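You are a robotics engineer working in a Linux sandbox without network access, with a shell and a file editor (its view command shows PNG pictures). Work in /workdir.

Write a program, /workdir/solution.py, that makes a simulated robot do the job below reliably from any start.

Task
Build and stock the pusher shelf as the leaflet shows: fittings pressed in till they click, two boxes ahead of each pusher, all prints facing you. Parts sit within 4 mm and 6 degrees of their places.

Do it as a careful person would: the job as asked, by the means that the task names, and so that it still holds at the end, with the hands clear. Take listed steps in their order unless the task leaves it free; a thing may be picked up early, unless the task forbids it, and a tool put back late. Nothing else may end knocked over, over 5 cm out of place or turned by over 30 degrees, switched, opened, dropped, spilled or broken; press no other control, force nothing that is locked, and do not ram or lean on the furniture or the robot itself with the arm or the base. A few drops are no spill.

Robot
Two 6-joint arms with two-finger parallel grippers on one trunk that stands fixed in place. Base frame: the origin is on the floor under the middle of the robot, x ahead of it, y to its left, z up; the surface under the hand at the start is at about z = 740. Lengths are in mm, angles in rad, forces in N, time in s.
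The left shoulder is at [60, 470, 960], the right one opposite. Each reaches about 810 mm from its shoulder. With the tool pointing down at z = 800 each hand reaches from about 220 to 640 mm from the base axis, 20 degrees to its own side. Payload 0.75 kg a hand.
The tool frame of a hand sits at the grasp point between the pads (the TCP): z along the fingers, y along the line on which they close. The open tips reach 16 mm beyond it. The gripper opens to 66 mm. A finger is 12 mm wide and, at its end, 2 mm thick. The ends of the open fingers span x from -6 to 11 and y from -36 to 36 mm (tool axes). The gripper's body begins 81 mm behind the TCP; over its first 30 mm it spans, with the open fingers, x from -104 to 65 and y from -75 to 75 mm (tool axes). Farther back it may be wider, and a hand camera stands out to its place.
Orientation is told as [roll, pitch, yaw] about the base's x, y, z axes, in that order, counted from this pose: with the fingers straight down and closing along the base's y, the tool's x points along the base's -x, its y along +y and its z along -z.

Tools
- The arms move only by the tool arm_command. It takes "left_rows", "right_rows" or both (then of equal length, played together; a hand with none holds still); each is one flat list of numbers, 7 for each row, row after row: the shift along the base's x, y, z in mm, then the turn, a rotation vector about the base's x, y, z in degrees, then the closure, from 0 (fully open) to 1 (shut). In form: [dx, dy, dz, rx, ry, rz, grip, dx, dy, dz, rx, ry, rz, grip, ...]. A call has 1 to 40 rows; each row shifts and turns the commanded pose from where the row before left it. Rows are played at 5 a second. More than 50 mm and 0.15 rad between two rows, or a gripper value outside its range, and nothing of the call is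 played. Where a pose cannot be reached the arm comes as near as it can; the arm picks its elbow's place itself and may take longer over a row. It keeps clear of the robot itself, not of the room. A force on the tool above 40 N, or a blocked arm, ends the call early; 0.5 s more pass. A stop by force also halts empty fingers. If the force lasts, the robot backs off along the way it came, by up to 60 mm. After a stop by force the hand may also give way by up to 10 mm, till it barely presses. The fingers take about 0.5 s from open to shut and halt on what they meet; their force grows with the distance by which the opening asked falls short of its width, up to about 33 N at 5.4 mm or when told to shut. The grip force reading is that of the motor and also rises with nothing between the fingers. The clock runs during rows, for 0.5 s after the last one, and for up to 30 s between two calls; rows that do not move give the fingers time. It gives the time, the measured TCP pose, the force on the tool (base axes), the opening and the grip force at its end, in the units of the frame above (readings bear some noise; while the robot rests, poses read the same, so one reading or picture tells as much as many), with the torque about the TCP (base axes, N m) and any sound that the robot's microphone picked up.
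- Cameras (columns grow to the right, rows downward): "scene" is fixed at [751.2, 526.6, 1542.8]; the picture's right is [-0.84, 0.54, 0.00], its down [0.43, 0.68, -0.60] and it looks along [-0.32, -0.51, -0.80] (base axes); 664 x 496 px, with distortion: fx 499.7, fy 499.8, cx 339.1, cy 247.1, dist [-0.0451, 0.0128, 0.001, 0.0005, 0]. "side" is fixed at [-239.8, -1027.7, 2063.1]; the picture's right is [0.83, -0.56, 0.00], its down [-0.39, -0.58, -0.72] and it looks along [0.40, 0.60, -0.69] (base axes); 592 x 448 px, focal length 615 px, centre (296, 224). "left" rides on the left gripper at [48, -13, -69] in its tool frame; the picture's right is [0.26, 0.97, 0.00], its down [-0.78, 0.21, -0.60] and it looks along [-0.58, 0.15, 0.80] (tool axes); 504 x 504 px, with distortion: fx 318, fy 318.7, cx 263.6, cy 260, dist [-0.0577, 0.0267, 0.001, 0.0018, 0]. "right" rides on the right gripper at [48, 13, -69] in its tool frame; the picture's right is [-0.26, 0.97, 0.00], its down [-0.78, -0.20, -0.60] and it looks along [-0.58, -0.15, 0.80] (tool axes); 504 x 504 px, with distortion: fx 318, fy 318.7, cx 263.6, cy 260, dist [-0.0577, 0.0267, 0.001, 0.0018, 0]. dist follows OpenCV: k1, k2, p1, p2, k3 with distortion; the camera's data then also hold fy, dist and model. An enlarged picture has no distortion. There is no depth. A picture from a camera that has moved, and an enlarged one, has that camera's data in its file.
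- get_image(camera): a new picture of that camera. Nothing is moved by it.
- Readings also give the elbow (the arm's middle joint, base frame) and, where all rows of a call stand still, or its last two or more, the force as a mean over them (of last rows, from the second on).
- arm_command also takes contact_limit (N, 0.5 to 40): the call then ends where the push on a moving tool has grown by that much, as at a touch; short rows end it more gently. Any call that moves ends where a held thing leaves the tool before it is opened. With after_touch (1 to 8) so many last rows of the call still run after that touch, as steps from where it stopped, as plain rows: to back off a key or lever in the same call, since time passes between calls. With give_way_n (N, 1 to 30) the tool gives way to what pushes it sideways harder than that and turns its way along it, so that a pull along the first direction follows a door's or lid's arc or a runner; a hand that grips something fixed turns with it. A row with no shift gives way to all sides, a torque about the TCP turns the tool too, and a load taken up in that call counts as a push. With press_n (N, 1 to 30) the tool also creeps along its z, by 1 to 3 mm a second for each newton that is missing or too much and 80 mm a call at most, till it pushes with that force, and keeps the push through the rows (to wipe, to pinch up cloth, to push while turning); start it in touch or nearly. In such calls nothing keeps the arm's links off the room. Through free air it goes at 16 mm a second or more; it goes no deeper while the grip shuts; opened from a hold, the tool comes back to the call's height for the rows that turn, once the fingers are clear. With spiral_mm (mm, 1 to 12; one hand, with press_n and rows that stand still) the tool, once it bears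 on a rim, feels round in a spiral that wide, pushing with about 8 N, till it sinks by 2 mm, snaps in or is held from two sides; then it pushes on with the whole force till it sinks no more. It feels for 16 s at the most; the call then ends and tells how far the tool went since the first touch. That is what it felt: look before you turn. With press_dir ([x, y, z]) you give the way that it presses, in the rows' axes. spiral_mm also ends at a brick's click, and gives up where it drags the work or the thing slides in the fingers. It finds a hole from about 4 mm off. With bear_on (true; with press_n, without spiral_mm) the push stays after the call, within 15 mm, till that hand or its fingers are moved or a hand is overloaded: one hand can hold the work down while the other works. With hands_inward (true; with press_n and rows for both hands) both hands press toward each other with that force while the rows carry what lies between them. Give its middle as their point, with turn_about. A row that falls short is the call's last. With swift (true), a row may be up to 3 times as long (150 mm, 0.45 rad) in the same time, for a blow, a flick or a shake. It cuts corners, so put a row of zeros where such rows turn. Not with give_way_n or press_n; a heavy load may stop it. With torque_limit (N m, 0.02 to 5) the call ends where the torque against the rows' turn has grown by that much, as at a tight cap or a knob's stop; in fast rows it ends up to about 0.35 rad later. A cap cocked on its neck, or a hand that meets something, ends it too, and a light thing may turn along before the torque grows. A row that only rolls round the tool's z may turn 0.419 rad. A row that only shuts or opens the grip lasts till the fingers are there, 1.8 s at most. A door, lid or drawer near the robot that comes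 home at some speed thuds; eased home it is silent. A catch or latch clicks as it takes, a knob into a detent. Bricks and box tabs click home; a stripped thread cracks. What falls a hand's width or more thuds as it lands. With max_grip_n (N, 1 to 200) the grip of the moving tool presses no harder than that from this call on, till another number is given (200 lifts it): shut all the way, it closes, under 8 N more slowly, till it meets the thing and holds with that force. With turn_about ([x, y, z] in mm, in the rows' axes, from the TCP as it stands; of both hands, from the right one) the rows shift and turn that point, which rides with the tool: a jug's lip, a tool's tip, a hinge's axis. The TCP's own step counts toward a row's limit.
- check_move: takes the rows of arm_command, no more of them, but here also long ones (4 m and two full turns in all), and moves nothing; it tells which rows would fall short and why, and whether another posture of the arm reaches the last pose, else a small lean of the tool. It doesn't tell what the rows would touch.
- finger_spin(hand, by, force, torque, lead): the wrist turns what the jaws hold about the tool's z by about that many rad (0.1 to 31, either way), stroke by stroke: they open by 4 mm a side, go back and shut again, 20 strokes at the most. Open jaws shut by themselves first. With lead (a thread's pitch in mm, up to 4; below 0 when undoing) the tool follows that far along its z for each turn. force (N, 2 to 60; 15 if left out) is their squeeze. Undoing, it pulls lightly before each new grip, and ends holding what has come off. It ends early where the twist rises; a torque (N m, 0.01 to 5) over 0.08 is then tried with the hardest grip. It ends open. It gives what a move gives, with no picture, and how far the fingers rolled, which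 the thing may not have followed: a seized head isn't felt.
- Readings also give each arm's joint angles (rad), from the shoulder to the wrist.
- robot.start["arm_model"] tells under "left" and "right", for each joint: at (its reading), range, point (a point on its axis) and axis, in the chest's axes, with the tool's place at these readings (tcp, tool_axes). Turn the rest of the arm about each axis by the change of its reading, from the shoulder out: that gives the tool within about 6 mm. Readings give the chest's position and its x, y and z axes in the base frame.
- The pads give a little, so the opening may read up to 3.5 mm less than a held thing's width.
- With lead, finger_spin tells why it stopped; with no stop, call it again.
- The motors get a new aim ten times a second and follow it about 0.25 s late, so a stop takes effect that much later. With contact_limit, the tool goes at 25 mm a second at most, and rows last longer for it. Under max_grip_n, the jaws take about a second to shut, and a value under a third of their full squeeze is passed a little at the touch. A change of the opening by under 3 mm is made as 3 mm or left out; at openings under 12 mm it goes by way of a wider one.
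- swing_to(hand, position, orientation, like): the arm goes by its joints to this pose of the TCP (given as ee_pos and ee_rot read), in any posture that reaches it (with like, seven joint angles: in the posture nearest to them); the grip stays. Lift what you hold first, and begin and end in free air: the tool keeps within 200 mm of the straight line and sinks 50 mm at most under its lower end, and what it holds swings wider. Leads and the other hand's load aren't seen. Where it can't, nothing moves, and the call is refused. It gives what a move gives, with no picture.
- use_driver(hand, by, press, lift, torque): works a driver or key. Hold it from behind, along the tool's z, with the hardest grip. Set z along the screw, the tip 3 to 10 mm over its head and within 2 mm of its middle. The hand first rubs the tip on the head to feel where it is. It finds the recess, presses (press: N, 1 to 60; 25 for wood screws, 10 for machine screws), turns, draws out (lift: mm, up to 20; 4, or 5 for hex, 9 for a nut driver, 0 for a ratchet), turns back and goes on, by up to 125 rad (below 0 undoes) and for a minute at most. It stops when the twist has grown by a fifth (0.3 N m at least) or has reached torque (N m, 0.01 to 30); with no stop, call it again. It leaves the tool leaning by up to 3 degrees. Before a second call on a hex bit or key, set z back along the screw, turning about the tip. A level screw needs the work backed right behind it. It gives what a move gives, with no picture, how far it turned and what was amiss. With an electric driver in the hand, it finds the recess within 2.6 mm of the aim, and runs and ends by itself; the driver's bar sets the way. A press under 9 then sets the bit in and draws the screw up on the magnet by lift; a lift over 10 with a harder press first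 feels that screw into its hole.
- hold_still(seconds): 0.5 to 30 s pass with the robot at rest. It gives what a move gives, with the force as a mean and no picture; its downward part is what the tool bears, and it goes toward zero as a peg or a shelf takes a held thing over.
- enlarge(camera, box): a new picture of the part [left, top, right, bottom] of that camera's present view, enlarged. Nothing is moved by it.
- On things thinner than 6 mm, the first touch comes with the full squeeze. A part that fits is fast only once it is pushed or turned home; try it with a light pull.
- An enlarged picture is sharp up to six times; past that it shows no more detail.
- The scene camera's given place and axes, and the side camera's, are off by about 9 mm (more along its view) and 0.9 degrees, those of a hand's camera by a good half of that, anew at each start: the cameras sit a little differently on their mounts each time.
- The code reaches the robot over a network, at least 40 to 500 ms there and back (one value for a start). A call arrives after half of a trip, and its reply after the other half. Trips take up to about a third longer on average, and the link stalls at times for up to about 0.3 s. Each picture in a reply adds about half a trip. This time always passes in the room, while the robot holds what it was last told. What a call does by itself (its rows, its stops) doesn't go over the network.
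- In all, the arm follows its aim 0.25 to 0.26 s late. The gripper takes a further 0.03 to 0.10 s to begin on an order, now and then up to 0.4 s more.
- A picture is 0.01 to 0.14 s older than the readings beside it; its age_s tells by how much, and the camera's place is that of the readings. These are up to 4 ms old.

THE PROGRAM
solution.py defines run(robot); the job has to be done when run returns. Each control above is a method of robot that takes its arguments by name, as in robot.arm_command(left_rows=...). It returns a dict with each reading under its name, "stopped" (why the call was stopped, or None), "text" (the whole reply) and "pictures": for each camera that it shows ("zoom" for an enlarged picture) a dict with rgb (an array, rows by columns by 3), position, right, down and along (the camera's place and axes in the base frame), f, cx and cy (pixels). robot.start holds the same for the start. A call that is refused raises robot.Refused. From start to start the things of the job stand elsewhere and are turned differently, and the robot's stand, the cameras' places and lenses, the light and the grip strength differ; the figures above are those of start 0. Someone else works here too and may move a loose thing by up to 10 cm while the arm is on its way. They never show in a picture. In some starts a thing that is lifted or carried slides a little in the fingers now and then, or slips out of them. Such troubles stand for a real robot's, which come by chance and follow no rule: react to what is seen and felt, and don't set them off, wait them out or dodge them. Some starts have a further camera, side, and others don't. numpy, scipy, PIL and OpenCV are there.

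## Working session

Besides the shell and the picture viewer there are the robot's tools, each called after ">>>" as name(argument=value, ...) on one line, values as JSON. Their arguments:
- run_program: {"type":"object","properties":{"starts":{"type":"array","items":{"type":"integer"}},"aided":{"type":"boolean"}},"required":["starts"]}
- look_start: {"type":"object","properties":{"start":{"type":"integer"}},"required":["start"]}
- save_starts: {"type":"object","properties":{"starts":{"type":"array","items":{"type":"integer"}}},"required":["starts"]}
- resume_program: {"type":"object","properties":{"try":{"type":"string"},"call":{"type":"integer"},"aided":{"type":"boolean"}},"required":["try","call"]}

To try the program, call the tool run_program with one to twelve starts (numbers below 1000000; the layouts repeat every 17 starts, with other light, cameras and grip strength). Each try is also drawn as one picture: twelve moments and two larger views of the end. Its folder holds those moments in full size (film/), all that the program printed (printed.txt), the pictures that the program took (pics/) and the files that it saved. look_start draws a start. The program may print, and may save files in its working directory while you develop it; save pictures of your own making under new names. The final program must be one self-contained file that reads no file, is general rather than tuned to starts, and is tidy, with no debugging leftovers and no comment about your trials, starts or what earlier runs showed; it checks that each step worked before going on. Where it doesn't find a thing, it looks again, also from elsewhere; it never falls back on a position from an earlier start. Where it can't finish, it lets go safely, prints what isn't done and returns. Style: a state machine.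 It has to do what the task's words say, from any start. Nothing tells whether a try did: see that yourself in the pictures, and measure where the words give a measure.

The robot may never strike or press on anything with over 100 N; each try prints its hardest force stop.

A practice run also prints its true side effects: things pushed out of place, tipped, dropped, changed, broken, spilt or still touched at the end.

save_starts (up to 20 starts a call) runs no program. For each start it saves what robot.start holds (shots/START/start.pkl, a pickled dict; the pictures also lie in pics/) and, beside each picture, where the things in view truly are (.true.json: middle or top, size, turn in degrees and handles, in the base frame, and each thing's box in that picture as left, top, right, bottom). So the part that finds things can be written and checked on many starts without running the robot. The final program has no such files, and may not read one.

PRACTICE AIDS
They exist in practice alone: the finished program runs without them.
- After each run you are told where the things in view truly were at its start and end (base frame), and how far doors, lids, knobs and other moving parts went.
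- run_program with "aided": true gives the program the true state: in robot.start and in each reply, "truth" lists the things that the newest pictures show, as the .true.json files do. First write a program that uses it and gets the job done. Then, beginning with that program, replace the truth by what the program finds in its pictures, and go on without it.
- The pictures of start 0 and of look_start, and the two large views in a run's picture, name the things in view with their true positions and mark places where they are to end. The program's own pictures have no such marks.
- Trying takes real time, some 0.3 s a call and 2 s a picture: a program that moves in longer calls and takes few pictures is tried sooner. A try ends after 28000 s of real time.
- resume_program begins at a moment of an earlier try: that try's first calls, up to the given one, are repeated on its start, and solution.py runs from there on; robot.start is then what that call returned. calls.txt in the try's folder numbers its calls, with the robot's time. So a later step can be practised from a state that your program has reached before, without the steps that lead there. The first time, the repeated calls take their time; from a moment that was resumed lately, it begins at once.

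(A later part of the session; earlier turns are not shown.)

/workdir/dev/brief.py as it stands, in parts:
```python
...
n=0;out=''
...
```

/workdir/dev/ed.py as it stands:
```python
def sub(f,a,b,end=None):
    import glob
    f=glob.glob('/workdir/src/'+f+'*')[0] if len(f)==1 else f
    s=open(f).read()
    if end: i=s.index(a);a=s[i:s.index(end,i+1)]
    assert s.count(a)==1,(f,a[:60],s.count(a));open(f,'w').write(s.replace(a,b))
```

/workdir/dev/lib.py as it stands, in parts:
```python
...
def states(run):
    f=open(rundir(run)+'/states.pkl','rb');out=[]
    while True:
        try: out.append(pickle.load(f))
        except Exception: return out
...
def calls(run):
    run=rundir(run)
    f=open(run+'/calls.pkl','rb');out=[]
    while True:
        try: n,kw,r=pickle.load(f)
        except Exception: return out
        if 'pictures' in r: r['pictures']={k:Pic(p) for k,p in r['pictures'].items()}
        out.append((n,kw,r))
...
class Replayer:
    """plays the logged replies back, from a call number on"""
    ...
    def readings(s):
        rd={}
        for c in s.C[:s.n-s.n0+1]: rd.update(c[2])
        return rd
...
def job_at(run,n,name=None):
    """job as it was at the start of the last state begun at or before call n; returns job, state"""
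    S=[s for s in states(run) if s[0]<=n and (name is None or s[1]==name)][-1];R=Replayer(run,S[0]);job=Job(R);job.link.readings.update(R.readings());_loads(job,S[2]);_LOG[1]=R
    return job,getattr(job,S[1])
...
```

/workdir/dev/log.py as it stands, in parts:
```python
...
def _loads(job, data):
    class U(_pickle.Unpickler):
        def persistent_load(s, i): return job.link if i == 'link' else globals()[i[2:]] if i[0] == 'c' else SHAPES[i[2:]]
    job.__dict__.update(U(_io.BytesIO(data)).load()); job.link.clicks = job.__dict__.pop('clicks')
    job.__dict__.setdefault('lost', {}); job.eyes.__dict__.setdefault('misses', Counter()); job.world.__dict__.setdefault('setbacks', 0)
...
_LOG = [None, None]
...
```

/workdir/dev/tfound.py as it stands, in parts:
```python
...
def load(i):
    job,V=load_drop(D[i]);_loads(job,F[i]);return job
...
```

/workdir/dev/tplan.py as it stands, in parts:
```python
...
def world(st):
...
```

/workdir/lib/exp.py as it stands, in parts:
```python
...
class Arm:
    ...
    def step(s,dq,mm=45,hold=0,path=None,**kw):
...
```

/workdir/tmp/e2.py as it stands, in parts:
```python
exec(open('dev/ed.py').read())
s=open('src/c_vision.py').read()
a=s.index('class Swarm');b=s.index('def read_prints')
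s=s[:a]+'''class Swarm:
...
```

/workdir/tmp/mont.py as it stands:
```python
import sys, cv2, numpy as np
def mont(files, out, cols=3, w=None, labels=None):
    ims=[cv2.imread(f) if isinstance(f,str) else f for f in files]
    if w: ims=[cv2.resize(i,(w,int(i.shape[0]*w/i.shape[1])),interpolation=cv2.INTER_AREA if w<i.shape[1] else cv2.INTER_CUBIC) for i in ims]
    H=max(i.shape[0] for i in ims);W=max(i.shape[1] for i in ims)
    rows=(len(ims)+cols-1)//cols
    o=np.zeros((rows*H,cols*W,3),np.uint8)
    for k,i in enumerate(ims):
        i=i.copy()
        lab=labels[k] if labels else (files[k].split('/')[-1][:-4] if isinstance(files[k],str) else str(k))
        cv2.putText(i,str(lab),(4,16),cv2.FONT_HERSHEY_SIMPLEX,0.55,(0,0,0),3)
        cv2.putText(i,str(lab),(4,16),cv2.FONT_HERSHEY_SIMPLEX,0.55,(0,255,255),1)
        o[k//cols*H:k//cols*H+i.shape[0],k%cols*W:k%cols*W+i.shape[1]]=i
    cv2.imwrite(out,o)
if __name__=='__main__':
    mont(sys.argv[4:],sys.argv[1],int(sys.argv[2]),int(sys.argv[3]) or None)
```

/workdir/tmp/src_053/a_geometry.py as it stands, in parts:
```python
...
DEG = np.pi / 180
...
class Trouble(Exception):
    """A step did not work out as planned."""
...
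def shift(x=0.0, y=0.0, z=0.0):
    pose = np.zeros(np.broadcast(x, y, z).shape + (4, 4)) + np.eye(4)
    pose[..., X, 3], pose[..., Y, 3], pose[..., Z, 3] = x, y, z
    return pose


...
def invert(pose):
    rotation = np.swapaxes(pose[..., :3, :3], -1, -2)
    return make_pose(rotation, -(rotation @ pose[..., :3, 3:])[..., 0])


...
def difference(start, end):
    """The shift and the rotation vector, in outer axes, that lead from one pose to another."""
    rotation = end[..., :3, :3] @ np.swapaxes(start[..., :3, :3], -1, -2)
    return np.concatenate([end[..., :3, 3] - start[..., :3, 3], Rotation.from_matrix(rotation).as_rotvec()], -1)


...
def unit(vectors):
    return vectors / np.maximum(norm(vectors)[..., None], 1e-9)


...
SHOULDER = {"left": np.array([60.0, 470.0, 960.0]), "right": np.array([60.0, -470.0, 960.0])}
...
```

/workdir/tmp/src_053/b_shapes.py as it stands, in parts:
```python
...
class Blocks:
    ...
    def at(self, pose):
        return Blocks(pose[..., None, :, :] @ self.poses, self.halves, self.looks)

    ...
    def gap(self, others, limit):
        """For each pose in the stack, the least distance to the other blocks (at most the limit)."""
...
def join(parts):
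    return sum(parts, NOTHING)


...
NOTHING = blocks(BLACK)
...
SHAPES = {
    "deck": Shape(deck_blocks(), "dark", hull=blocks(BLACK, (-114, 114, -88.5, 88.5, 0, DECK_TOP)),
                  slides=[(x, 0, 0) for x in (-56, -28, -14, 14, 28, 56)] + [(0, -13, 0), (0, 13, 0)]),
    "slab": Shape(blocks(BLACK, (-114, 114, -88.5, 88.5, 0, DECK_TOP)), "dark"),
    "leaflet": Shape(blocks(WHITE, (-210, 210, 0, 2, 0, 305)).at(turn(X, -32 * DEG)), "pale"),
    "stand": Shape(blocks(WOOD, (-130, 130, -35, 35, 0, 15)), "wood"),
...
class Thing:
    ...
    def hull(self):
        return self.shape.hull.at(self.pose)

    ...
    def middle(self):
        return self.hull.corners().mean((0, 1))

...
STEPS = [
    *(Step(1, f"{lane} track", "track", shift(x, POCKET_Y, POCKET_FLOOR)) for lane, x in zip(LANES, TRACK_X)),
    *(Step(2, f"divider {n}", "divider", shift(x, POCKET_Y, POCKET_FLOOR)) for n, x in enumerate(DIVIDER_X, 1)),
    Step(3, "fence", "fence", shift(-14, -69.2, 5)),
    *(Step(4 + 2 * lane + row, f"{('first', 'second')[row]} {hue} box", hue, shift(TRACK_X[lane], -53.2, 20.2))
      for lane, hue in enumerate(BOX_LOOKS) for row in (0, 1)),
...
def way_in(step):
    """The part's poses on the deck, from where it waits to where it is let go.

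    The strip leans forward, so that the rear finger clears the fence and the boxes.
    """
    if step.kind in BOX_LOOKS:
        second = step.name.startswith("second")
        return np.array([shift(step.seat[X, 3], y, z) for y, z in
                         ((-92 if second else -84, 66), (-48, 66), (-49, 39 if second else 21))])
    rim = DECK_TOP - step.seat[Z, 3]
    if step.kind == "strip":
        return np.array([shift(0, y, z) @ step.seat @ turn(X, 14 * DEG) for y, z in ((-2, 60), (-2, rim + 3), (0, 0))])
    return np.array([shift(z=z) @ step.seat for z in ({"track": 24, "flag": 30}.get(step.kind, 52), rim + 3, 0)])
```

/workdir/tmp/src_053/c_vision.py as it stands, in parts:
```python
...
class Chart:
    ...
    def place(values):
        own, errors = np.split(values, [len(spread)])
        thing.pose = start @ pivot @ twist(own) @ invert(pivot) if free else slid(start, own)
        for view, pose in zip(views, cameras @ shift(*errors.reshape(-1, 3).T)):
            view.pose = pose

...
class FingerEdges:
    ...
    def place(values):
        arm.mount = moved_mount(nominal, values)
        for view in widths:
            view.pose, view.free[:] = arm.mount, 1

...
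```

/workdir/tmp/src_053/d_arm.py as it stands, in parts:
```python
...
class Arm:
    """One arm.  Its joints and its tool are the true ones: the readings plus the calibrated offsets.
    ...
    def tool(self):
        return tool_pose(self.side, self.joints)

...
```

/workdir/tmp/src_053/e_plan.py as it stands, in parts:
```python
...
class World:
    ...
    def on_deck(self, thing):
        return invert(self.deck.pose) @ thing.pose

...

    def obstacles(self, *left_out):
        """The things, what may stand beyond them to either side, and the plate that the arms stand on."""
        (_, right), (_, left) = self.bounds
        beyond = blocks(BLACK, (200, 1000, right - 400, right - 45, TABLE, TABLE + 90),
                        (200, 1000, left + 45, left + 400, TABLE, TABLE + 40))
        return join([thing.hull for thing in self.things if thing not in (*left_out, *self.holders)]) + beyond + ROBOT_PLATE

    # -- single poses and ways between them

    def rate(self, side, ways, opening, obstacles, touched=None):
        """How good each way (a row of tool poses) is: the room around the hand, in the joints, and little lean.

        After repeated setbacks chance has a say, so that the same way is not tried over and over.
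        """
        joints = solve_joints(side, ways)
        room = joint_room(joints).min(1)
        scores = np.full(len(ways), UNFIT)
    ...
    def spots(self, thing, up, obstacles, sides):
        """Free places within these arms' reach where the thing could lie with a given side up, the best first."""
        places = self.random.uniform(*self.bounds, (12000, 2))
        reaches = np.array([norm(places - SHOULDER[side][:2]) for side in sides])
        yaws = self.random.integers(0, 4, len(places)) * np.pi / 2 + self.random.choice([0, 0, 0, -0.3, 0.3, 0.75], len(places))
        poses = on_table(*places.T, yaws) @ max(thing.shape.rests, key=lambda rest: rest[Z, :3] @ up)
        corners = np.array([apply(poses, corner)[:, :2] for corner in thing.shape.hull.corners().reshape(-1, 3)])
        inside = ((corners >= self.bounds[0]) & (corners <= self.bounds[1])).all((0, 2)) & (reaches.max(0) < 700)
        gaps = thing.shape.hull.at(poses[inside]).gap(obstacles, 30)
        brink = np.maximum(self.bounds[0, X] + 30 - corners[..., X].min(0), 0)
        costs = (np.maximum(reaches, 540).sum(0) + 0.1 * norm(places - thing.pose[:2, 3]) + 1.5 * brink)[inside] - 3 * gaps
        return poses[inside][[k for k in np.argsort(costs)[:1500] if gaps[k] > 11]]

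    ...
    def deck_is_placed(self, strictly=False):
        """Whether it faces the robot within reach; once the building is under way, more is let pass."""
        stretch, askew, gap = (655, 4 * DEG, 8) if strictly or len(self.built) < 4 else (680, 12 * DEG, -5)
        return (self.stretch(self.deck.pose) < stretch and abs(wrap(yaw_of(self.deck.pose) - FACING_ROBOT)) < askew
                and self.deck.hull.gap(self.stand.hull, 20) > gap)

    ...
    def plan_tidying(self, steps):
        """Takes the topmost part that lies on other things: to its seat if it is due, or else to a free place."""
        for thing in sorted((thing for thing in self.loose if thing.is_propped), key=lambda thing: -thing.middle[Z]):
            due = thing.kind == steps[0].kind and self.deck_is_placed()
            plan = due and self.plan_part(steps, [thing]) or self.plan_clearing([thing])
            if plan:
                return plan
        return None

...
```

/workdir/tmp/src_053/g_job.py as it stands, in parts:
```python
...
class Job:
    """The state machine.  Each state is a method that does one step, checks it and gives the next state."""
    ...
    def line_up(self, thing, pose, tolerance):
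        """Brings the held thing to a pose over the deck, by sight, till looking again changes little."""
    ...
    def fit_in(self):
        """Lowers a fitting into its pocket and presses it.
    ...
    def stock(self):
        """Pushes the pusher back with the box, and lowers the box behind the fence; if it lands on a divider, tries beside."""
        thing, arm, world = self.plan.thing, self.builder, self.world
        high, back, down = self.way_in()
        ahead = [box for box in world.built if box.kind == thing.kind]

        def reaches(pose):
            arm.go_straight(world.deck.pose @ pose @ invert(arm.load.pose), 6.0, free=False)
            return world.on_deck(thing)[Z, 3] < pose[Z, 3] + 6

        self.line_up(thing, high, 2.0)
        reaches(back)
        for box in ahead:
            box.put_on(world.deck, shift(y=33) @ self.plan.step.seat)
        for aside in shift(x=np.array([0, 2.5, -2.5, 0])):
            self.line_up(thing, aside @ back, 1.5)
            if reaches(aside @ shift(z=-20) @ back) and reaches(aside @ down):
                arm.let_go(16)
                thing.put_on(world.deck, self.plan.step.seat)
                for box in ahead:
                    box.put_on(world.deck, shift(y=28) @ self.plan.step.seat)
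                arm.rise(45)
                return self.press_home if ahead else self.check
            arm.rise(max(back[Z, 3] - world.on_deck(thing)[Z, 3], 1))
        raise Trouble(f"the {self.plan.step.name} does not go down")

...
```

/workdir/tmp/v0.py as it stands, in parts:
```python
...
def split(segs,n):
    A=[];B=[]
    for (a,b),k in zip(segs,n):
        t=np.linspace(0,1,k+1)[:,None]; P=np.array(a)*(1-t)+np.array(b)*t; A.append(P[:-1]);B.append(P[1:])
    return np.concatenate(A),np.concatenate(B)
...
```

```bash
cd /workdir; export OMP_NUM_THREADS=1 OPENBLAS_NUM_THREADS=1; for r in runs/053_* ; do python3 dev/brief.py $(basename $r) 0 9999 1 | grep ':stock' | sed "s/^/$(basename $r) /"; done > tmp/stock.txt; python3 - <<'EOF'
import re,numpy as np
np.set_printoptions(suppress=True,precision=1,linewidth=170)
H=[];B=[];n=[]
for l in open('/workdir/tmp/stock.txt'):
    S=np.array([[float(v) for v in s.split()] for s in re.findall(r'S\[(.*?)\]',l)]);n.append(len(S))
    H.append(S[0]);b=S[S[:,1]>-15];B.append(b[0])
    if len(S)>4: print(l[:330])
H,B=np.array(H),np.array(B);print(len(H),np.bincount(n));print(np.sort(H[:,2]));print(np.sort(B[:,2]))
EOF
sed -n 1,60p src/b_shapes.py | head -5; sed -n 270,304p src/b_shapes.py; cat dev/log.py
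```

```text
053_start104  569:stock h0 S[0.1 -32.1 45.5 -0.5 -0.2 -0.1] h4 S[-1.1 4.8 43.7 0 -0.3 0.3] h4 S[0.9 5.1 47.7 0 0.3 0.1] h1 h0 S[-1 6 47.7 0 -0.9 -0.1] h2 S[-2.9 5.4 47.9 -0.1 -0.6 -0.1] h1 S[-1.4 4.2 46 0.1 0 0.5]

053_start99  745:stock h2 S[0.3 -31.8 61.7 -0.4 -0.9 0.4] h4 S[0.6 -31.8 61.6 -0.5 -1.6 -0.1] h2 h5 S[0.9 4.4 53.5 0.1 0 0.3] h2 h7 S[-0.8 4.3 53.4 0.5 0.5 0.4] h2 h7 S[0.9 7.2 53.2 -0.1 -0.1 -0.2] h7 !!stock the right arm was stopped: stopped in row 8 (right ha

73 [ 0  0 63  8  0  1  1]
[43.4 44.  44.1 44.2 44.2 44.2 44.3 44.4 44.4 44.5 44.6 44.6 44.7 44.7 44.8 44.9 45.  45.1 45.3 45.4 45.4 45.5 45.5 45.5 45.5 45.5 45.6 45.6 45.6 45.7 45.8 46.  46.1
 46.2 46.2 46.2 46.2 46.5 46.5 46.8 46.9 47.  47.  47.2 47.3 47.4 47.4 47.6 47.6 47.7 47.7 47.8 47.8 47.8 48.  48.1 48.2 48.2 48.3 48.5 48.5 48.5 48.6 48.6 48.7 48.8
 49.3 49.5 49.7 49.8 50.  50.2 61.7]
[42.8 42.9 43.2 43.3 43.6 43.7 43.9 43.9 44.  44.  44.  44.  44.  44.1 44.2 44.3 44.3 44.3 44.4 44.4 44.4 44.4 44.5 44.5 44.6 44.6 44.7 44.7 44.8 44.8 44.8 44.8 44.8
 44.9 44.9 45.  45.1 45.1 45.1 45.1 45.2 45.2 45.2 45.2 45.2 45.3 45.3 45.3 45.4 45.4 45.4 45.4 45.4 45.5 45.6 45.6 45.6 45.7 45.8 45.8 46.2 46.3 46.4 46.4 46.4 46.5
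 46.8 47.1 47.1 47.2 47.2 48.3 53.5]


# ------------------------------------------------------------------------------------------------ blocks

class Blocks:
                                           (X, 8.2, [-109.9], (-20, 5, 30)), (Y, 25.7, TRACK_X, [-75.6]), (Y, 9.5, TRACK_X, [83.8]))],
    "track": [pinches(X, 30, along_y(5.2, -15, 0, 15, 30), flush=True), pinches(Y, 3.5, [(0, -65.2, 47, 0)], merit=-8),
              *from_both_faces(Y, 3.5, X, 0, [(0, -65.2, 40, -8)]), *from_both_faces(Z, 9, X, 0, along_y(4.5, -15, 10, 35), merit=-8),
              pinches(X, 30, along_y(7, -20, 0, 20), toward=(0, 0, 1), flush=True)],
    "divider": [pinches(X, 2.4, along_y(30, -50, -25, -12, 0, 12, 25, 50)),
                *from_both_faces(Z, 44, X, 7.5, along_y(22, -50, -35, 0, 35, 50))],
    "fence": [pinches(Y, 4, along_x(41, -80, -56, 0, 56, 80)),
              *from_both_faces(Z, 55, Y, 2.5, along_x(27.5, -65, -40, 0, 40, 65))],
    "strip": [pinches(Y, 3, along_x(27, -75, -50, -25, 0, 25, 50, 75), play=13),
              *from_both_faces(Z, 36, Y, 2, along_x(18, -65, -40, 0, 40, 65))],
    "flag": [pinches(Y, 10, [(0, 0, 15, 0)], flush=True), pinches(Y, 2, [(0, 0, 70, 0)], merit=-4),
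             *from_both_faces(X, 14, Y, 3, [(0, 0, 8, 0)]), *from_both_faces(Y, 2, X, -4, [(0, 0, 45, -4), (0, 0, 70, -4)])],
    **dict.fromkeys(BOX_LOOKS, [pinches(Y, 28, [(0, 0, 65, 0)], flush=True), pinches(X, 48, [(0, 0, 60, 0)], merit=-2),
                                *from_both_faces(X, 48, Y, 2, [(0, 0, z, -2) for z in (18, 41, 64)]),
                                *from_both_faces(Y, 28, X, -4, [(0, 0, z, -2) for z in (18, 41, 64)])]),
}


# -------------------------------------------------------------------------------------------- the leaflet

Step = namedtuple("Step", "stage name kind seat")
LANES = ("left", "middle", "right")
STEPS = [
    *(Step(1, f"{lane} track", "track", shift(x, POCKET_Y, POCKET_FLOOR)) for lane, x in zip(LANES, TRACK_X)),
    *(Step(2, f"divider {n}", "divider", shift(x, POCKET_Y, POCKET_FLOOR)) for n, x in enumerate(DIVIDER_X, 1)),
    Step(3, "fence", "fence", shift(-14, -69.2, 5)),
    *(Step(4 + 2 * lane + row, f"{('first', 'second')[row]} {hue} box", hue, shift(TRACK_X[lane], -53.2, 20.2))
      for lane, hue in enumerate(BOX_LOOKS) for row in (0, 1)),
    Step(10, "price strip", "strip", shift(-14, -80.7, 5.5)),
    Step(11, "flag", "flag", shift(98, -74.5, 6.5)),
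]
IN_STAND = {"fence": shift(-30, 20, 4), "strip": shift(-30, -20, 6), "flag": shift(112, 0, 4)}
REVERSIBLE, CLICKING = ("divider",), ("track", "divider", "fence", "flag")




import pickle as _pickle, time as _time, traceback as _tb, io as _io, base64 as _b64, sys as _sys
np.set_printoptions(suppress=True, precision=1, linewidth=200)
class _P(_pickle.Pickler):
    def persistent_id(s, o):
        if isinstance(o, type) and globals().get(o.__name__) is o and o.__name__ not in ('Counter',): return 'c:' + o.__name__
        if isinstance(o, Link): return 'link'
        if isinstance(o, Shape): return 's:' + [k for k, v in SHAPES.items() if v is o][0]
def _dumps(job):
    f = _io.BytesIO(); _P(f).dump(dict(job.__dict__, clicks=job.link.clicks)); return f.getvalue()
def _loads(job, data):
    class U(_pickle.Unpickler):
        def persistent_load(s, i): return job.link if i == 'link' else globals()[i[2:]] if i[0] == 'c' else SHAPES[i[2:]]
    job.__dict__.update(U(_io.BytesIO(data)).load()); job.link.clicks = job.__dict__.pop('clicks')
    job.__dict__.setdefault('lost', {}); job.eyes.__dict__.setdefault('misses', Counter()); job.world.__dict__.setdefault('setbacks', 0)
class _Logger:
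    def __init__(s, robot, n=0):
        s.r = robot; s.start = robot.start; s.Refused = robot.Refused; s.n = n; s.f = open('calls.pkl', 'wb'); s.t = 0
        s.put(('start', {'n': n}, robot.start))
    def put(s, item):
        name, kw, r = item; r = dict(r)
        if 'pictures' in r:
            r['pictures'] = {k: dict(p, rgb=cv2.imencode('.png', p['rgb'])[1]) for k, p in r['pictures'].items() if name in ('start', 'get_image', 'enlarge')}
        _pickle.dump((name, kw, r), s.f); s.f.flush()
    def __getattr__(s, name):
        def f(**kw):
            r = getattr(s.r, name)(**kw); s.n += 1; s.put((name, kw, r)); s.t = r.get('time', s.t)
            if r.get('heard'): _say('      heard', r['heard'])
            return r
        return f
_LOG = [None, None]
def _say(*a, **k):
    if _LOG[0]: print(*a, **k, file=_LOG[0], flush=True)
def _wrap(cls, name, before=None, after=None):
    inner = getattr(cls, name)
    def f(s, *a, **kw):
        t = _time.process_time(); b = before and before(s, *a, **kw)
        try: r = inner(s, *a, **kw)
        except Trouble as e:
            if cls is Job: _say('  TROUBLE in', name, e)
            raise
        if after: after(s, r, b, _time.process_time() - t, *a, **kw)
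        return r
    f.__name__ = name; setattr(cls, name, f)
def _n(): return getattr(_LOG[1], 'n', 0)
def _state(name):
    def before(job):
        p = job.plan; d = ''
        if name == 'reach': d = '%s %s score %.0f at %s legs %s' % (p.thing.kind, p.step and p.step.name, p.score, p.thing.middle, [(l.side, l.grip.width, round(float(np.arccos(-l.grip.pose[2, 2].clip(-1, 1)) / DEG))) for l in p.legs])
        if name == 'slide_deck': d = '%s grip %s %s lean %.0f ' % (p.legs[0].side, p.legs[0].grip.width, apply(p.legs[0].grip.pose, TIP), np.arccos(-p.legs[0].grip.pose[2, 2]) / DEG) + ' -> '.join('%.0f,%.0f,%.0f' % (*q[:2, 3], yaw_of(q) / DEG) for q in p.legs[0].target[[0, -1]])
        _say('[%d t=%.0f] %s %s' % (_n(), getattr(_LOG[1], 't', 0), name, d))
        if isinstance(_LOG[1], _Logger):
            with open('states.pkl', 'ab') as f: _pickle.dump((_n(), name, _dumps(job)), f)
    def after(job, r, b, t):
        if name == 'survey':
            for th in job.world.things: _say('    ', th.kind, th.middle, round(yaw_of(th.pose) / DEG), 'UNREAD' * (th in job.unread))
            _say('     offsets', [a.offsets / DEG for a in job.arms.values()], 'cpu %.0f' % t)
    _wrap(Job, name, before, after)
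for _s in 'calibrate survey choose reach pick drag slide_deck hand_over set_down insert fit_in stock press_home check give_up step_done search recover read_box review inspect report park'.split():
    if hasattr(Job, _s): _state(_s)
def _m0(e, views, fr, reaches, steady=None):
    return {t: t.pose for t in fr}
def _m1(e, r, b, t, views, fr, reaches, steady=None):
    first = next(iter(fr)); held = [a for a in e.arms.values() if a.load]
    d = difference(b[first], first.pose)
    if reaches[0] == 40 and _JOB:
        side, grip, poses = _JOB[0].plan.legs[0]; arm = e.arms[side]; deck = e.world.deck
        return _say('    %d stroke %.0f,%.0f,%.0f z%.1f lead %.0f tips %s w %.1f F %s Tz %s sh %.2f' % (_n(), *deck.pose[:2, 3], yaw_of(deck.pose) / DEG, deck.pose[2, 3] - TABLE, yaw_of(invert(deck.pose) @ arm.tool @ invert(grip.pose)) / DEG, apply(invert(deck.pose) @ arm.tool, TIP) - apply(grip.pose, TIP), arm.width, arm.reading('contact_force'), arm.reading('torque')[2], r[deck]))
    if reaches is FAR: return _say('      try %d' % (100 * r[first]), d[:3], end='')
    _say('    %d measure %s d=%s' % (_n(), ' '.join('%s%d' % (k.kind[:2], 100 * v) for k, v in r.items()), d * [1, 1, 1, 57, 57, 57]), 'drift', *[((e.arms[v.side].offsets - e.arms[v.side].usual_offsets) * 1e3).round().astype(int) for v in views],
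         *['hand %s' % (difference(np.eye(4), shift(*-TIP) @ a.load.pose @ a.load.grip.pose @ shift(*TIP)) * [1, 1, 1, 57, 57, 57]) for a in held], '%.1fs' % t)
_wrap(Eyes, 'measure', _m0, _m1)
_wrap(Job, 'sight', None, lambda j, r, b, t, th, *a, **k: _say('      sight', difference(j.plan.legs[-1].target, r) * [1, 1, 1, 57, 57, 57]))
_wrap(Arm, 'home_in', lambda s, *a, **k: _n(), lambda s, r, b, t, *a, **k: _say('    %d home_in %d moves left %s' % (_n(), _n() - b, r)))
_wrap(Arm, 'push', None, lambda s, r, b, t, *a, **k: _say('    %d push F %s tip %s' % (_n(), s.reading('contact_force'), apply(s.tool, TIP))))
_wrap(Arm, 'ease', None, lambda s, r, b, t, *a, **k: _say('    %d ease F %s tip %s' % (_n(), s.reading('contact_force'), apply(s.tool, TIP))))
_wrap(Arm, 'take_weight', None, lambda s, r, b, t, *a, **k: _say('    %d take_weight %s F %s' % (_n(), s.burden * 1e3, s.reading('contact_force'))))
_wrap(Arm, 'touch_down', None, lambda s, r, b, t, *a, **k: _say('    %d touch_down F %s tip %s' % (_n(), s.reading('contact_force'), apply(s.tool, TIP))))
_wrap(Arm, 'take', None, lambda s, r, b, t, *a, **k: _say('    %d take width %.1f tip %s' % (_n(), s.width, apply(s.tool, TIP))))
_RESUME = None
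_JOB = []
_STOP = None
def _one_thread():
    import ctypes
    cv2.setNumThreads(1)
        for f in ('scipy_openblas_set_num_threads64_', 'scipy_openblas_set_num_threads'):
            try: getattr(ctypes.CDLL(p), f)(1)
            except Exception: pass
def run(robot):
    try: _one_thread()
    except Exception as e: print(e)
    _LOG[0] = open('log.txt', 'w'); _LOG[1] = _Logger(robot, _RESUME[0] if _RESUME else 0)
    job = Job(_LOG[1]); state = None; _JOB.append(job)
    if _STOP: _STOP(job)
    if _RESUME:
        job.link.readings.update(_RESUME[4]); _LOG[1].start = _RESUME[3]; job.link.readings.update(robot.start)
        _loads(job, _RESUME[2]); state = getattr(job, _RESUME[1])
    try: job.run(state)
    except Exception: _say(_tb.format_exc()); print(_tb.format_exc()[-600:])
    import resource; _say('END', _n(), _LOG[1].t, 'cpu %.0f' % _time.process_time(), 'MB', resource.getrusage(0).ru_maxrss >> 10)
```

```bash
cd /workdir; export OMP_NUM_THREADS=1 OPENBLAS_NUM_THREADS=1; cat > dev/descents.py <<'EOF'
"""descents.py OUT RUN... : replays fit_in states; believed offset before each descent, after it and after the press"""
exec(open('/workdir/dev/lib.py').read())
out=[];go=Arm.go_straight;pr=Arm.press
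for run in sys.argv[2:]:
    C=calls(run);S=states(run)
    for s in S:
        if s[1]!='fit_in': continue
        R=Replayer.__new__(Replayer);R.C=C;R.n0=0;R.n=s[0];R.start=C[0][2];R.t=0
        job=Job(R);job.link.readings.update(R.readings());_loads(job,s[2]);_LOG[1]=R
        th=job.plan.thing;T=job.plan.legs[0].target;rec=[];off=lambda:difference(T,job.world.on_deck(th))
        def g(a,goal,stride=20.0,free=True):
            if stride==3.0:
                rec.append(dict(run=run,n=R.n,kind=th.kind,name=job.plan.step.name,before=off(),out=unit((invert(job.world.deck.pose)[:2,:2])@(th.middle-SHOULDER['right'])[:2]),lean=np.arccos(-a.tool[2,2])/DEG))
                go(a,goal,stride,free);rec[-1]['after']=off()
            else: go(a,goal,stride,free)
        def p(a,*k):
            c=job.link.clicks;pr(a,*k)
            if rec and 'pressed' not in rec[-1]: rec[-1].update(pressed=off(),click=job.link.clicks>c)
        Arm.go_straight=g;Arm.press=p
        try: job.fit_in()
        except (Trouble,StopIteration) as e: print(run,s[0],e)
        out+=rec
pickle.dump(out,open(sys.argv[1],'wb'))
EOF
(python3 dev/descents.py tmp/d1.pkl 053_start{95,96,97,98,99,100} & python3 dev/descents.py tmp/d2.pkl 053_start{101,102,103,104,105,106}; wait); python3 - <<'EOF'
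import pickle,numpy as np
np.set_printoptions(suppress=True,precision=1,linewidth=170)
D=pickle.load(open('/workdir/tmp/d1.pkl','rb'))+pickle.load(open('/workdir/tmp/d2.pkl','rb'))
import cv2
im=np.full((620,1550,3),255,np.uint8)
for i,k in enumerate(('track','divider','fence','strip','flag')):
    R=[d for d in D if d['kind']==k and 'pressed' in d];lim={'track':4.7,'divider':3.3,'fence':4,'strip':8,'flag':5}[k]
    ok=np.array([d['click'] or d['pressed'][2]<lim for d in R]);print(k,len(R),'ok',ok.sum(),'click',sum(d['click'] for d in R),'out',np.mean([d['out'] for d in R],0),'drift fail',np.mean([(d['after']-d['before'])[:3] for d,o in zip(R,ok) if not o] or [0],0),'end ok',np.mean([d['pressed'][:3] for d,o in zip(R,ok) if o],0),np.std([d['pressed'][:3] for d,o in zip(R,ok) if o],0))
    for row in (0,1):
        c=np.array([155+310*i,155+310*row]);P=lambda v:tuple((c+np.array([v[0],-v[1]])*25).astype(int).tolist())
        for t in range(-6,7,2): cv2.line(im,P((t,-6)),P((t,6)),(200,200,200) if t else (0,0,0));cv2.line(im,P((-6,t)),P((6,t)),(200,200,200) if t else (0,0,0))
        for d,o in zip(R,ok):
            if o==(row==0):
                col=(0,150,0) if o else (0,0,255);cv2.circle(im,P(d['before']),3,col,-1);cv2.line(im,P(d['before']),P(d['after']),col,1)
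        cv2.putText(im,k,P((-6,5.3)),0,.6,(0,0,0))
cv2.imwrite('/workdir/tmp/a.png',im)
EOF
```

```text
053_start95 598 the fence does not go in
track 36 ok 33 click 0 out [-0.6  0.8] drift fail [-1.3  1.9 -2.1] end ok [0.1 0.  2.2] [0.5 0.7 1.2]
divider 48 ok 48 click 40 out [-0.6  0.8] drift fail 0.0 end ok [0.1 0.  0. ] [0.6 0.5 0.7]
fence 32 ok 17 click 10 out [-0.7  0.7] drift fail [-1.2  3.  -5. ] end ok [1.  0.3 0.7] [2.2 0.6 1.8]
strip 20 ok 18 click 0 out [-0.7  0.7] drift fail [-2.3  3.  -4.8] end ok [-1.   1.4  5.4] [1.3 0.7 1.3]
flag 12 ok 9 click 9 out [-0.6  0.8] drift fail [-0.6  1.1 -4.2] end ok [ 0.2 -0.  -1.3] [0.3 0.2 0.4]
```

View /workdir/tmp/a.png

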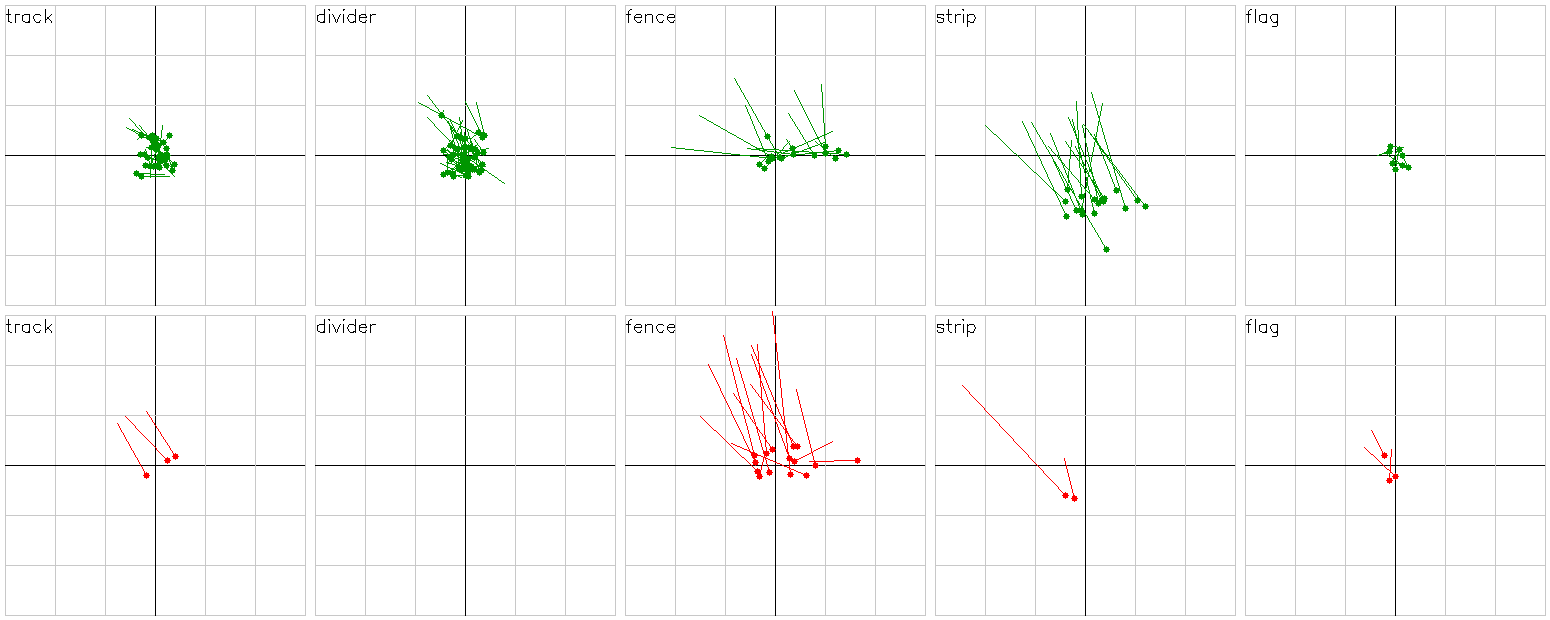

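```bash
cd /workdir; export OMP_NUM_THREADS=1 OPENBLAS_NUM_THREADS=1; cat dev/ed.py; python3 - <<'EOF'
exec(open('dev/ed.py').read())
sub('b','''    The strip leans forward, so that the rear finger clears the fence and the boxes.
''','''    The strip leans forward, so that the rear finger clears the fence and the boxes.  The fence comes down a
    little short of its slot, as a hand that meets a rim skids away from its shoulder.
''')
sub('b','''    return np.array([shift(z=z) @ step.seat for z in ({"track": 24, "flag": 30}.get(step.kind, 52), rim + 3, 0)])''',
'''    short = 1.2 * (step.kind == "fence")
    return np.array([shift(short, -short, z) @ step.seat for z in ({"track": 24, "flag": 30}.get(step.kind, 52), rim + 3, 0)])''')
sub('e','''    # -- single poses and ways between them
''','''    def gangways(self, steps):
        """The room over and before the deck that the parts of these steps take up on their way in."""
        return join([SHAPES[step.kind].hull.at(self.deck.pose @ way_in(step)[0]) for step in steps])

    # -- single poses and ways between them
''')
sub('e','''.at(poses[inside]).gap(obstacles, 30)''','''.at(poses[inside]).gap(obstacles + self.gangways(STEPS), 30)''')
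sub('e','''        """Takes the topmost part that lies on other things: to its seat if it is due, or else to a free place."""
        for thing in sorted((thing for thing in self.loose if thing.is_propped), key=lambda thing: -thing.middle[Z]):
            due = thing.kind == steps[0].kind and self.deck_is_placed()
''','''        """Takes the topmost part that lies on others or stands in the way in: to its seat if it is due, or else aside."""
        gangways = self.gangways(steps) if self.deck_is_placed() else NOTHING
        untidy = [thing for thing in self.loose if thing.is_propped or not thing.base and thing.hull.gap(gangways, 6) < 5]
        for thing in sorted(untidy, key=lambda thing: -thing.middle[Z]):
            due = thing.kind == steps[0].kind and self.deck_is_placed()
''')
sub('g','''        self.line_up(thing, high, 2.0)
        reaches(back)
''','''        self.line_up(thing, high, 2.0)
        if world.on_deck(thing)[Z, 3] > high[Z, 3] + 8 or not reaches(back):
            raise Trouble(f"the {self.plan.step.name} stands on something")
''')
EOF
sed -n 1,75p src/b_shapes.py; cat dev/tplan.py; cat dev/dry.py
```

```text
def sub(f,a,b,end=None):
    import glob
    f=glob.glob('/workdir/src/'+f+'*')[0] if len(f)==1 else f
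    s=open(f).read()
    if end: i=s.index(a);a=s[i:s.index(end,i+1)]
    assert s.count(a)==1,(f,a[:60],s.count(a));open(f,'w').write(s.replace(a,b))


# ------------------------------------------------------------------------------------------------ blocks

class Blocks:
    """Rectangular blocks: the poses of their middles, their half sizes and their looks."""

    def __init__(self, poses, halves, looks):
        self.poses, self.halves, self.looks = poses, halves, looks

    def __add__(self, other):
        return Blocks(np.concatenate([self.poses, other.poses], -3), np.concatenate([self.halves, other.halves]),
                      np.concatenate([self.looks, other.looks]))

    def __getitem__(self, chosen):
        return Blocks(self.poses[..., chosen, :, :], self.halves[chosen], self.looks[chosen])

    def at(self, pose):
        return Blocks(pose[..., None, :, :] @ self.poses, self.halves, self.looks)

    def grown(self, margin):
        return Blocks(self.poses, self.halves + margin, self.looks)

    def corners(self):
        signs = np.array(list(itertools.product((-1, 1), repeat=3)))
        return apply(self.poses[:, None], signs * self.halves[:, None])

    def gap(self, others, limit):
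        """For each pose in the stack, the least distance to the other blocks (at most the limit)."""
        stack = self.poses.shape[:-3]
        mine = self.poses.reshape((int(np.prod(stack)),) + self.poses.shape[-3:])
        reach, span = (abs(poses[..., :3, :3]) @ halves[..., None] for poses, halves in
                       ((mine, self.halves), (others.poses, others.halves)))
        near = True
        for axis in (X, Y, Z):
            near = near & (abs(mine[..., axis, 3:] - others.poses[:, axis, 3]) < reach[..., axis, :] + span[:, axis, 0] + limit)
        case, i, j = np.nonzero(near)
        relative = invert(mine[case, i]) @ others.poses[j]
        axes = np.swapaxes(relative[:, :3, :3], 1, 2)
        crossed = np.cross(np.eye(3)[:, None], axes[:, None]).reshape(-1, 9, 3)
        tests = np.concatenate([np.broadcast_to(np.eye(3), axes.shape), axes, unit(crossed)], 1)
        apart = (abs(tests @ relative[:, :3, 3:]) - abs(tests) @ self.halves[i, :, None]
                 - abs(tests @ relative[:, :3, :3]) @ others.halves[j, :, None])[..., 0]
        gaps = np.full(len(mine), float(limit))
        np.minimum.at(gaps, case, np.where(norm(tests) > 0.5, apart, -np.inf).max(1))
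        return gaps.reshape(stack)

    def trace(self, eye, rays):
        """For each ray from the eye, the distance to the first opaque block and the colour seen."""
        rotations = self.poses[:, :3, :3]
        origins = ((eye - self.poses[:, :3, 3])[:, None] @ rotations)
        slopes = 1 / (rays @ rotations + 1e-12)
        middle, half = -origins * slopes, self.halves[:, None] * abs(slopes)
        entries = middle - half
        depths = entries.max(-1)
        depths[(depths > (middle + half).min(-1)) | (depths < 0)] = 1e5
        opacity = self.looks[:, 3:]
        block, ray = np.where(opacity == 1, depths, 2e5).argmin(0), np.arange(len(rays))
        face = entries[block, ray].argmax(-1)
        normals = -rotations[block, :, face] * np.sign(slopes[block, ray, face])[:, None]
        colours = self.looks[block, :3] * (0.68 + normals @ [0.02, 0.01, 0.32])[:, None]
        for clear in np.flatnonzero(opacity < 1):
            colours += (depths[clear] < depths[block, ray])[:, None] * opacity[clear] * (self.looks[clear, :3] - colours)
        return depths[block, ray], colours


def blocks(look, *extents):
    """Blocks of one look (red, green and blue beside the table's grey, and opacity) from x, y and z ranges."""
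    ranges = np.array(extents, float).reshape(-1, 3, 2)
    return Blocks(make_pose(np.eye(3), ranges.mean(-1)), np.diff(ranges)[..., 0] / 2, np.tile(look, (len(ranges), 1)))


def join(parts):
    return sum(parts, NOTHING)

exec(open('/workdir/dev/lib.py').read())
class DArm:
    def __init__(s,side): s.side=side;s.load=None;s.joints=HOME[side];s.width=66;s.mount=Arm(Link(FakeRobot(first_start("042_start2"))),side).mount
    blocks=Arm.blocks
def world(st):
    w=World({s:DArm(s) for s in SIGN});T=[t for t in map(true_thing,truths(st))]
    f=[t for t in T if t.kind=='fence'][0];w.stand=Thing('stand',f.pose@invert(IN_STAND['fence']));w.deck=[t for t in T if t.kind=='deck'][0]
    T+=[w.stand,Thing('flag',w.stand.pose@IN_STAND['flag'])]
    c=np.concatenate([t.hull.corners().reshape(-1,3) for t in T])[:,:2];w.bounds=np.array([c.min(0)-[0,15],c.max(0)])
    T.append(Thing('leaflet',on_table(max(w.stand.pose[0,3]+35+330,w.deck.hull.corners()[...,0].max()+60),w.deck.pose[1,3],-np.pi/2)));w.things=T
    for t in T:
        if t.kind in IN_STAND: t.put_on(w.stand,IN_STAND[t.kind])
    for k in BOX_LOOKS:
        if sum(t.kind==k for t in T)<2: print('missing',k)
    return w
def lean(T): return round(np.arccos(-T[2,2].clip(-1,1))/DEG)
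def simulate(st):
    w=world(st%100);w.random=np.random.default_rng(st//100)
    if st>=100:
        for t in w.things:
            if not t.base: t.pose=slid(t.pose,w.random.normal(0,(1.5,1.5,.01)))
        w.set_local_poses({})
    todo=list(STEPS);out=[];t0=time.time()
    for it in range(45):
        if not todo: break
        steps=[s for s in todo if s.stage==todo[0].stage];things=[t for t in w.loose if t.kind==steps[0].kind]
        if not things: todo=todo[len(steps):];continue
        try: p=w.plan_part(steps,things) if w.deck_is_placed() else w.plan_deck([s for s in todo if s.kind=='track'])
        except Trouble as e: out.append(str(e));break
        if not p: out.append('FAIL '+(steps[0].name if w.deck_is_placed() else 'deck'));break
        L=p.legs
        if p.thing is w.deck:
            out.append('DECK%s(%d,%d,%d)'%(L[0].side[0]+'%d:%d'%(L[0].grip.width,lean(L[0].grip.pose)),*L[0].target[-1][:2,3],yaw_of(L[0].target[-1])/DEG));w.deck.pose=slid(L[0].target[-1],w.random.normal(0,(4,4,.02))*(st>=100));w.set_local_poses({})
        elif L[0].grip.width==0: out.append('DRAG%s%d'%(L[0].side[0],lean(p.thing.pose@L[0].grip.pose)));p.thing.pose=L[0].target[-1]
        elif p.step is None: out.append('%s>%s%d'%(p.thing.kind[:2],L[0].side[0],p.score));p.thing.pose=slid(L[0].target,w.random.normal(0,(1.5,1.5,.01))*(st>=100));p.thing.moves+=1
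        else:
            out.append('%s%s%d/%d'%(p.thing.kind[:2],'H'*(len(L)-1)+('p' if p.thing.kind=='track' and L[-1].grip.width<9 else ''),p.score,lean(w.deck.pose@L[-1].target@L[-1].grip.pose)))
            for o in w.built:
                if o.kind==p.thing.kind and o.kind in BOX_LOOKS: o.put_on(w.deck,shift(y=28)@o.seat)
            p.thing.put_on(w.deck,L[-1].target);todo.remove(p.step)
            if p.thing.kind in('track','strip','flag'):
                g=w.touch(BUILDER,p.thing,(0,0,9.4 if p.thing.kind=='track' else 36 if p.thing.kind=='strip' else 86));out[-1]+='t%d'%lean(p.thing.pose@g.pose) if g.merit>-500 else 'NOTOUCH'
    print(st,'%.0fs'%(time.time()-t0),*out,flush=True)
    return w,todo
if __name__=='__main__':
    import multiprocessing as mp
    def f(st): return top(simulate(st)[0].things)
    S=list(eval(sys.argv[1]));mont(mp.Pool(2).map(f,S,1),'/workdir/tmp/a.png',4,labels=list(map(str,S)))
exec(open('/workdir/dev/lib.py').read())
import traceback
class Dry:
    """moves ideally, shows the old pictures"""
    Refused=ZeroDivisionError
    def __init__(s,R,job):
        s.start=R.start;s.job=job;s.n=R.n;s.t=0;s.pics={}
        for n,kw,r in R.C[:R.n+12]:
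            if n in('get_image','enlarge'): s.pics[n,kw['camera']]=r
    def get_image(s,camera): return {'pictures':s.pics['get_image',camera]['pictures']}
    def enlarge(s,camera,box): return {'pictures':{'zoom':s.pics['get_image',camera]['pictures'][camera]}}
    def arm_command(s,**kw):
        out={'text':'','stopped':None}
        for side in SIGN:
            if side+'_rows' in kw and len(kw)==1:
                a=s.job.arms[side];T=tool_pose(side,a.aim)@invert(TOOL_DOWN);out[side+'_ee_pos']=T[:3,3];out[side+'_ee_rot']=Rotation.from_matrix(T[:3,:3]).as_euler('xyz')
                out[side+'_width']=a.width if a.load else 66*(1-a.closure)
        return out
def dry(run,n,name,steps=1):
    job,st=job_at(run,n,name);job.link.robot=Dry(job.link.robot,job)
    for k in range(steps):
        t=time.time()
        try: nm=st.__name__;st=st();print(run,nm,'->',st and st.__name__,'%.0fs'%(time.time()-t),[a.tool[:3,3].round() for a in job.arms.values()])
        except Trouble as e: print(run,nm,'trouble',e);st=job.recover
        except Exception: traceback.print_exc();break
    return job
```

```bash
cd /workdir; export OMP_NUM_THREADS=1 OPENBLAS_NUM_THREADS=1; sed -i 's/try: p=w.plan_part(steps,things) if w.deck_is_placed() else w.plan_deck(\[s for s in todo if s.kind==.track.\])/try: p=w.plan_tidying(steps) or (w.plan_part(steps,things) if w.deck_is_placed() else w.plan_deck([s for s in todo if s.kind=="track"]))/' dev/tplan.py; grep -c plan_tidying dev/tplan.py; python3 - <<'EOF'
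exec(open('/workdir/dev/lib.py').read())
for s in states('053_start99'):
    if s[1]=='choose' and 380<s[0]<760:
        job,st=job_at('053_start99',s[0],'choose');w=job.world;steps=[x for x in job.todo if x.stage==job.todo[0].stage]
        p=w.plan_tidying(steps);print(s[0],steps[0].name,p and (p.thing.kind,p.score,p.step,(invert(w.deck.pose)@p.legs[0].target)[:3,3]))
EOF
time python3 dev/tplan.py "range(17)" | cut -c1-330
```

```text
1
398 divider 1 None
416 divider 1 None
453 divider 1 None
501 divider 2 None
549 divider 4 None
588 fence None
639 first teal box None
671 second teal box None
688 second teal box None
731 first purple box ('orange', np.float64(34.62741674246783), None, array([  -6.8, -151.4,    0. ]))
0 6s tr>r27 te>r34 DECKr41:23(476,-90,-90) tr33/0t0 tr30/0t5 tr24/15t10 di>l19 di27/15 diH15/23 diH16/15 DRAGl40 diH19/0 fe34/0 te31/8 te>l22 te26/15 pu34/0 pu>l20 pu24/23 or34/0 or>l23 or27/15 st32/0t50 fl26/0t0
1 8s tr>r20 or>r30 tr>r21 te>r34 tr>r31 DECKl41:15(501,24,-88) DECKr41:23(500,-105,-90) tr33/0t0 tr29/0t5 tr20/8t15 di>l19 di34/0 diH14/23 diH17/15 DRAGl35 diH18/8 fe17/15 te30/8 te>l26 te30/8 pu34/0 pu>l30 pu34/0 or34/0 or>l27 or34/0 st16/30t50 fl24/0t0
2 6s tr>r34 tr>r12 DECKr36:0(564,-88,-94) DECKr41:0(524,-120,-90) tr32/0t0 tr27/0t5 trp15/8t20 di>l18 di33/0 diH14/23 di>l22 di31/8 di>l15 di27/15 fe34/0 te29/8 te>l16 te29/8 pu34/0 pu>l30 pu34/0 or34/0 or>l30 or34/0 st32/0t50 fl26/0t0
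3 6s tr>r33 DECKl41:15(531,19,-90) DECKr41:30(488,-90,-90) tr33/0t0 tr29/0t5 tr19/15t20 di>l18 di29/15 diH14/23 diH16/15 diH20/0 fe29/15 te>l24 te28/15 te>r26 te30/8 pu34/0 pu>l26 pu30/8 or34/0 or>l30 or34/0 st30/8NOTOUCH fl26/0t0
4 5s tr>r34 tr>r28 DECKr41:15(560,-165,-89) tr31/0t10 tr28/8t10 trp15/0t20 di>l20 di33/0 diH15/23 di>l23 di31/8 DRAGl15 diH9/15 fe32/0 te29/8 te>l25 te29/8 pu34/0 pu>l30 pu34/0 or34/0 or>l30 or34/0 st32/0NOTOUCH fl26/0t0
5 7s tr>r17 tr>r30 pu>r34 tr>r32 DECKl41:23(582,20,-88) DECKl41:45(580,-14,-88) DECKr36:15(572,-180,-90) tr31/0t10 tr24/0t10 trp15/0t20 diH15/23 diH18/23 diH14/15 diH18/8 fe15/23 te28/8 te>l25 te29/8 pu34/0 pu>l10 pu34/0 or34/0 or>l30 or34/0 st16/23t50 fl23/0t0
6 5s tr>r26 tr>r32 tr>r34 DECKr36:15(548,-150,-90) tr31/0t10 tr28/8t5 tr21/15t20 di>l20 di33/0 di>l20 di31/8 diH14/30 diH10/23 fe24/23 te29/8 te>l24 te28/15 pu34/0 pu>l26 pu30/8 or34/0 or>l26 or30/8 st26/15t50 fl26/0t0
7 8s tr>r34 tr>r26 pu>r34 DECKl41:0(488,60,-85) DECKl41:15(457,-16,-88) DECKr41:0(440,-60,-90) tr34/0t0 tr30/0t5 trp16/8t15 diH14/23 diH17/15 diH20/0 diH17/0 fe28/15 te31/8 te>l23 te31/8 pu34/0 pu>l24 pu34/0 or34/0 or>l24 or34/0 st27/15NOTOUCH fl26/0t0
9 5s tr>r16 tr>r12 tr>r33 DECKl41:38(560,28,-90) DECKr36:38(582,-183,-90) tr30/0t10 tr21/8t10 tr17/15t20 diH15/23 diH18/23 diH14/15 DRAGl20 diH18/8 fe17/15 te28/15 te>l24 te28/15 pu33/0 pu>l29 pu33/0 or34/0 or25/23 st21/23t50 fl25/0t0
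8 13s tr>r23 tr>r27 or>r34 te>r34 tr>r22 DECKl9:15(590,32,-3) DECKl9:30(596,-12,-3) DECKr25:8(620,-195,-76) DECKr41:15(596,-210,-90) tr29/0t10 trp18/0t10 tr17/15t20 diH15/23 diH18/23 di>l24 di31/8 diH15/15 fe20/15 te28/15 te>l24 te28/15 pu34/0 pu30/8 or34/0 or>l30 or34/0 st23/23t50 fl26/0t0
11 8s tr>r34 tr>r33 DECKr9:8(536,-15,-160) DECKr36:0(536,-15,-104) DECKr41:15(500,-105,-89) tr33/0t0 tr29/0t5 tr18/8t15 diH14/23 di>l23 di31/0 diH17/15 diH14/15 fe27/15 te28/15 te>l26 te30/8 pu34/0 pu>l30 pu34/0 or34/0 or>l30 or34/0 st27/8t50 fl26/0t0
10 11s tr>r20 pu>r34 tr>r34 DECKr25:8(512,-60,-66) DECKr41:15(488,-90,-89) tr33/0t0 tr29/0t5 trp15/8t20 diH14/23 diH17/15 diH19/0 DRAGl20 diH19/0 fe33/0 te30/8 te>l21 te25/15 pu34/0 pu>l19 pu23/23 or34/0 or>l22 or26/15 st32/0NOTOUCH fl26/0t0
13 6s te>r34 tr>r24 tr>r30 DECKl41:38(484,-68,-90) DECKr41:0(476,-90,-90) tr33/0t0 tr30/0t5 tr18/8t10 di>l20 di34/0 di>l20 di31/8 diH10/23 diH12/23 fe31/8 te30/8 te>l20 te24/15 pu34/0 pu>l23 pu27/15 or34/0 or>l22 or26/15 st31/8t50 fl26/0t0
12 7s tr>r30 tr>r33 DECKr9:15(536,-45,-161) DECKr36:0(536,-45,-94) DECKr41:8(500,-105,-89) tr33/0t0 tr28/0t5 tr17/8t15 diH14/23 diH18/23 diH16/8 diH13/15 fe21/15 te30/8 te>l20 te24/23 pu34/0 pu>l20 pu24/23 or34/0 or>l22 or34/0 st24/15t50 fl26/0t0
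15 6s pu>r34 tr>r17 tr>r24 tr>r29 DECKl41:30(545,15,-94) DECKr36:15(536,-135,-90) tr32/0t0 tr27/0t5 tr19/15t15 diH14/23 di>l23 di29/8 diH18/23 di>l24 di28/15 fe24/23 te29/8 te>l20 te24/15 pu34/0 pu>l20 pu24/23 or34/0 or>l21 or25/15 st25/15t50 fl26/0t0
16 5s tr>r27 tr>r25 DECKr41:15(488,-90,-89) tr32/0t0 tr29/0t5 tr>r19 tr23/15t20 di>l18 di34/0 di>l18 di32/8 diH14/23 diH17/15 fe28/15 te30/8 te>l21 te25/15 pu34/0 pu>l20 pu24/23 or34/0 or>l19 or23/23 st28/8t50 fl26/0t0
14 22s tr>r21 tr>r28 te>r34 tr>r24 DECKl41:30(599,34,-146) DECKl41:45(598,-10,-146) DECKl41:45(597,-44,-146) DECKr9:23(596,-90,-127) DECKr36:15(548,-150,-90) tr31/0t10 tr25/8t5 tr18/15t20 di>l19 di27/15 diH15/23 diH14/15 diH15/8 fe15/23 te29/8 te>l21 te25/23 pu34/0 or>r34 pu>l25 pu34/0 or34/0 or>l24 or34/0 st17/30t50 fl24/15t0
real	1m13.479s
user	2m7.574s
sys	0m6.856s
```

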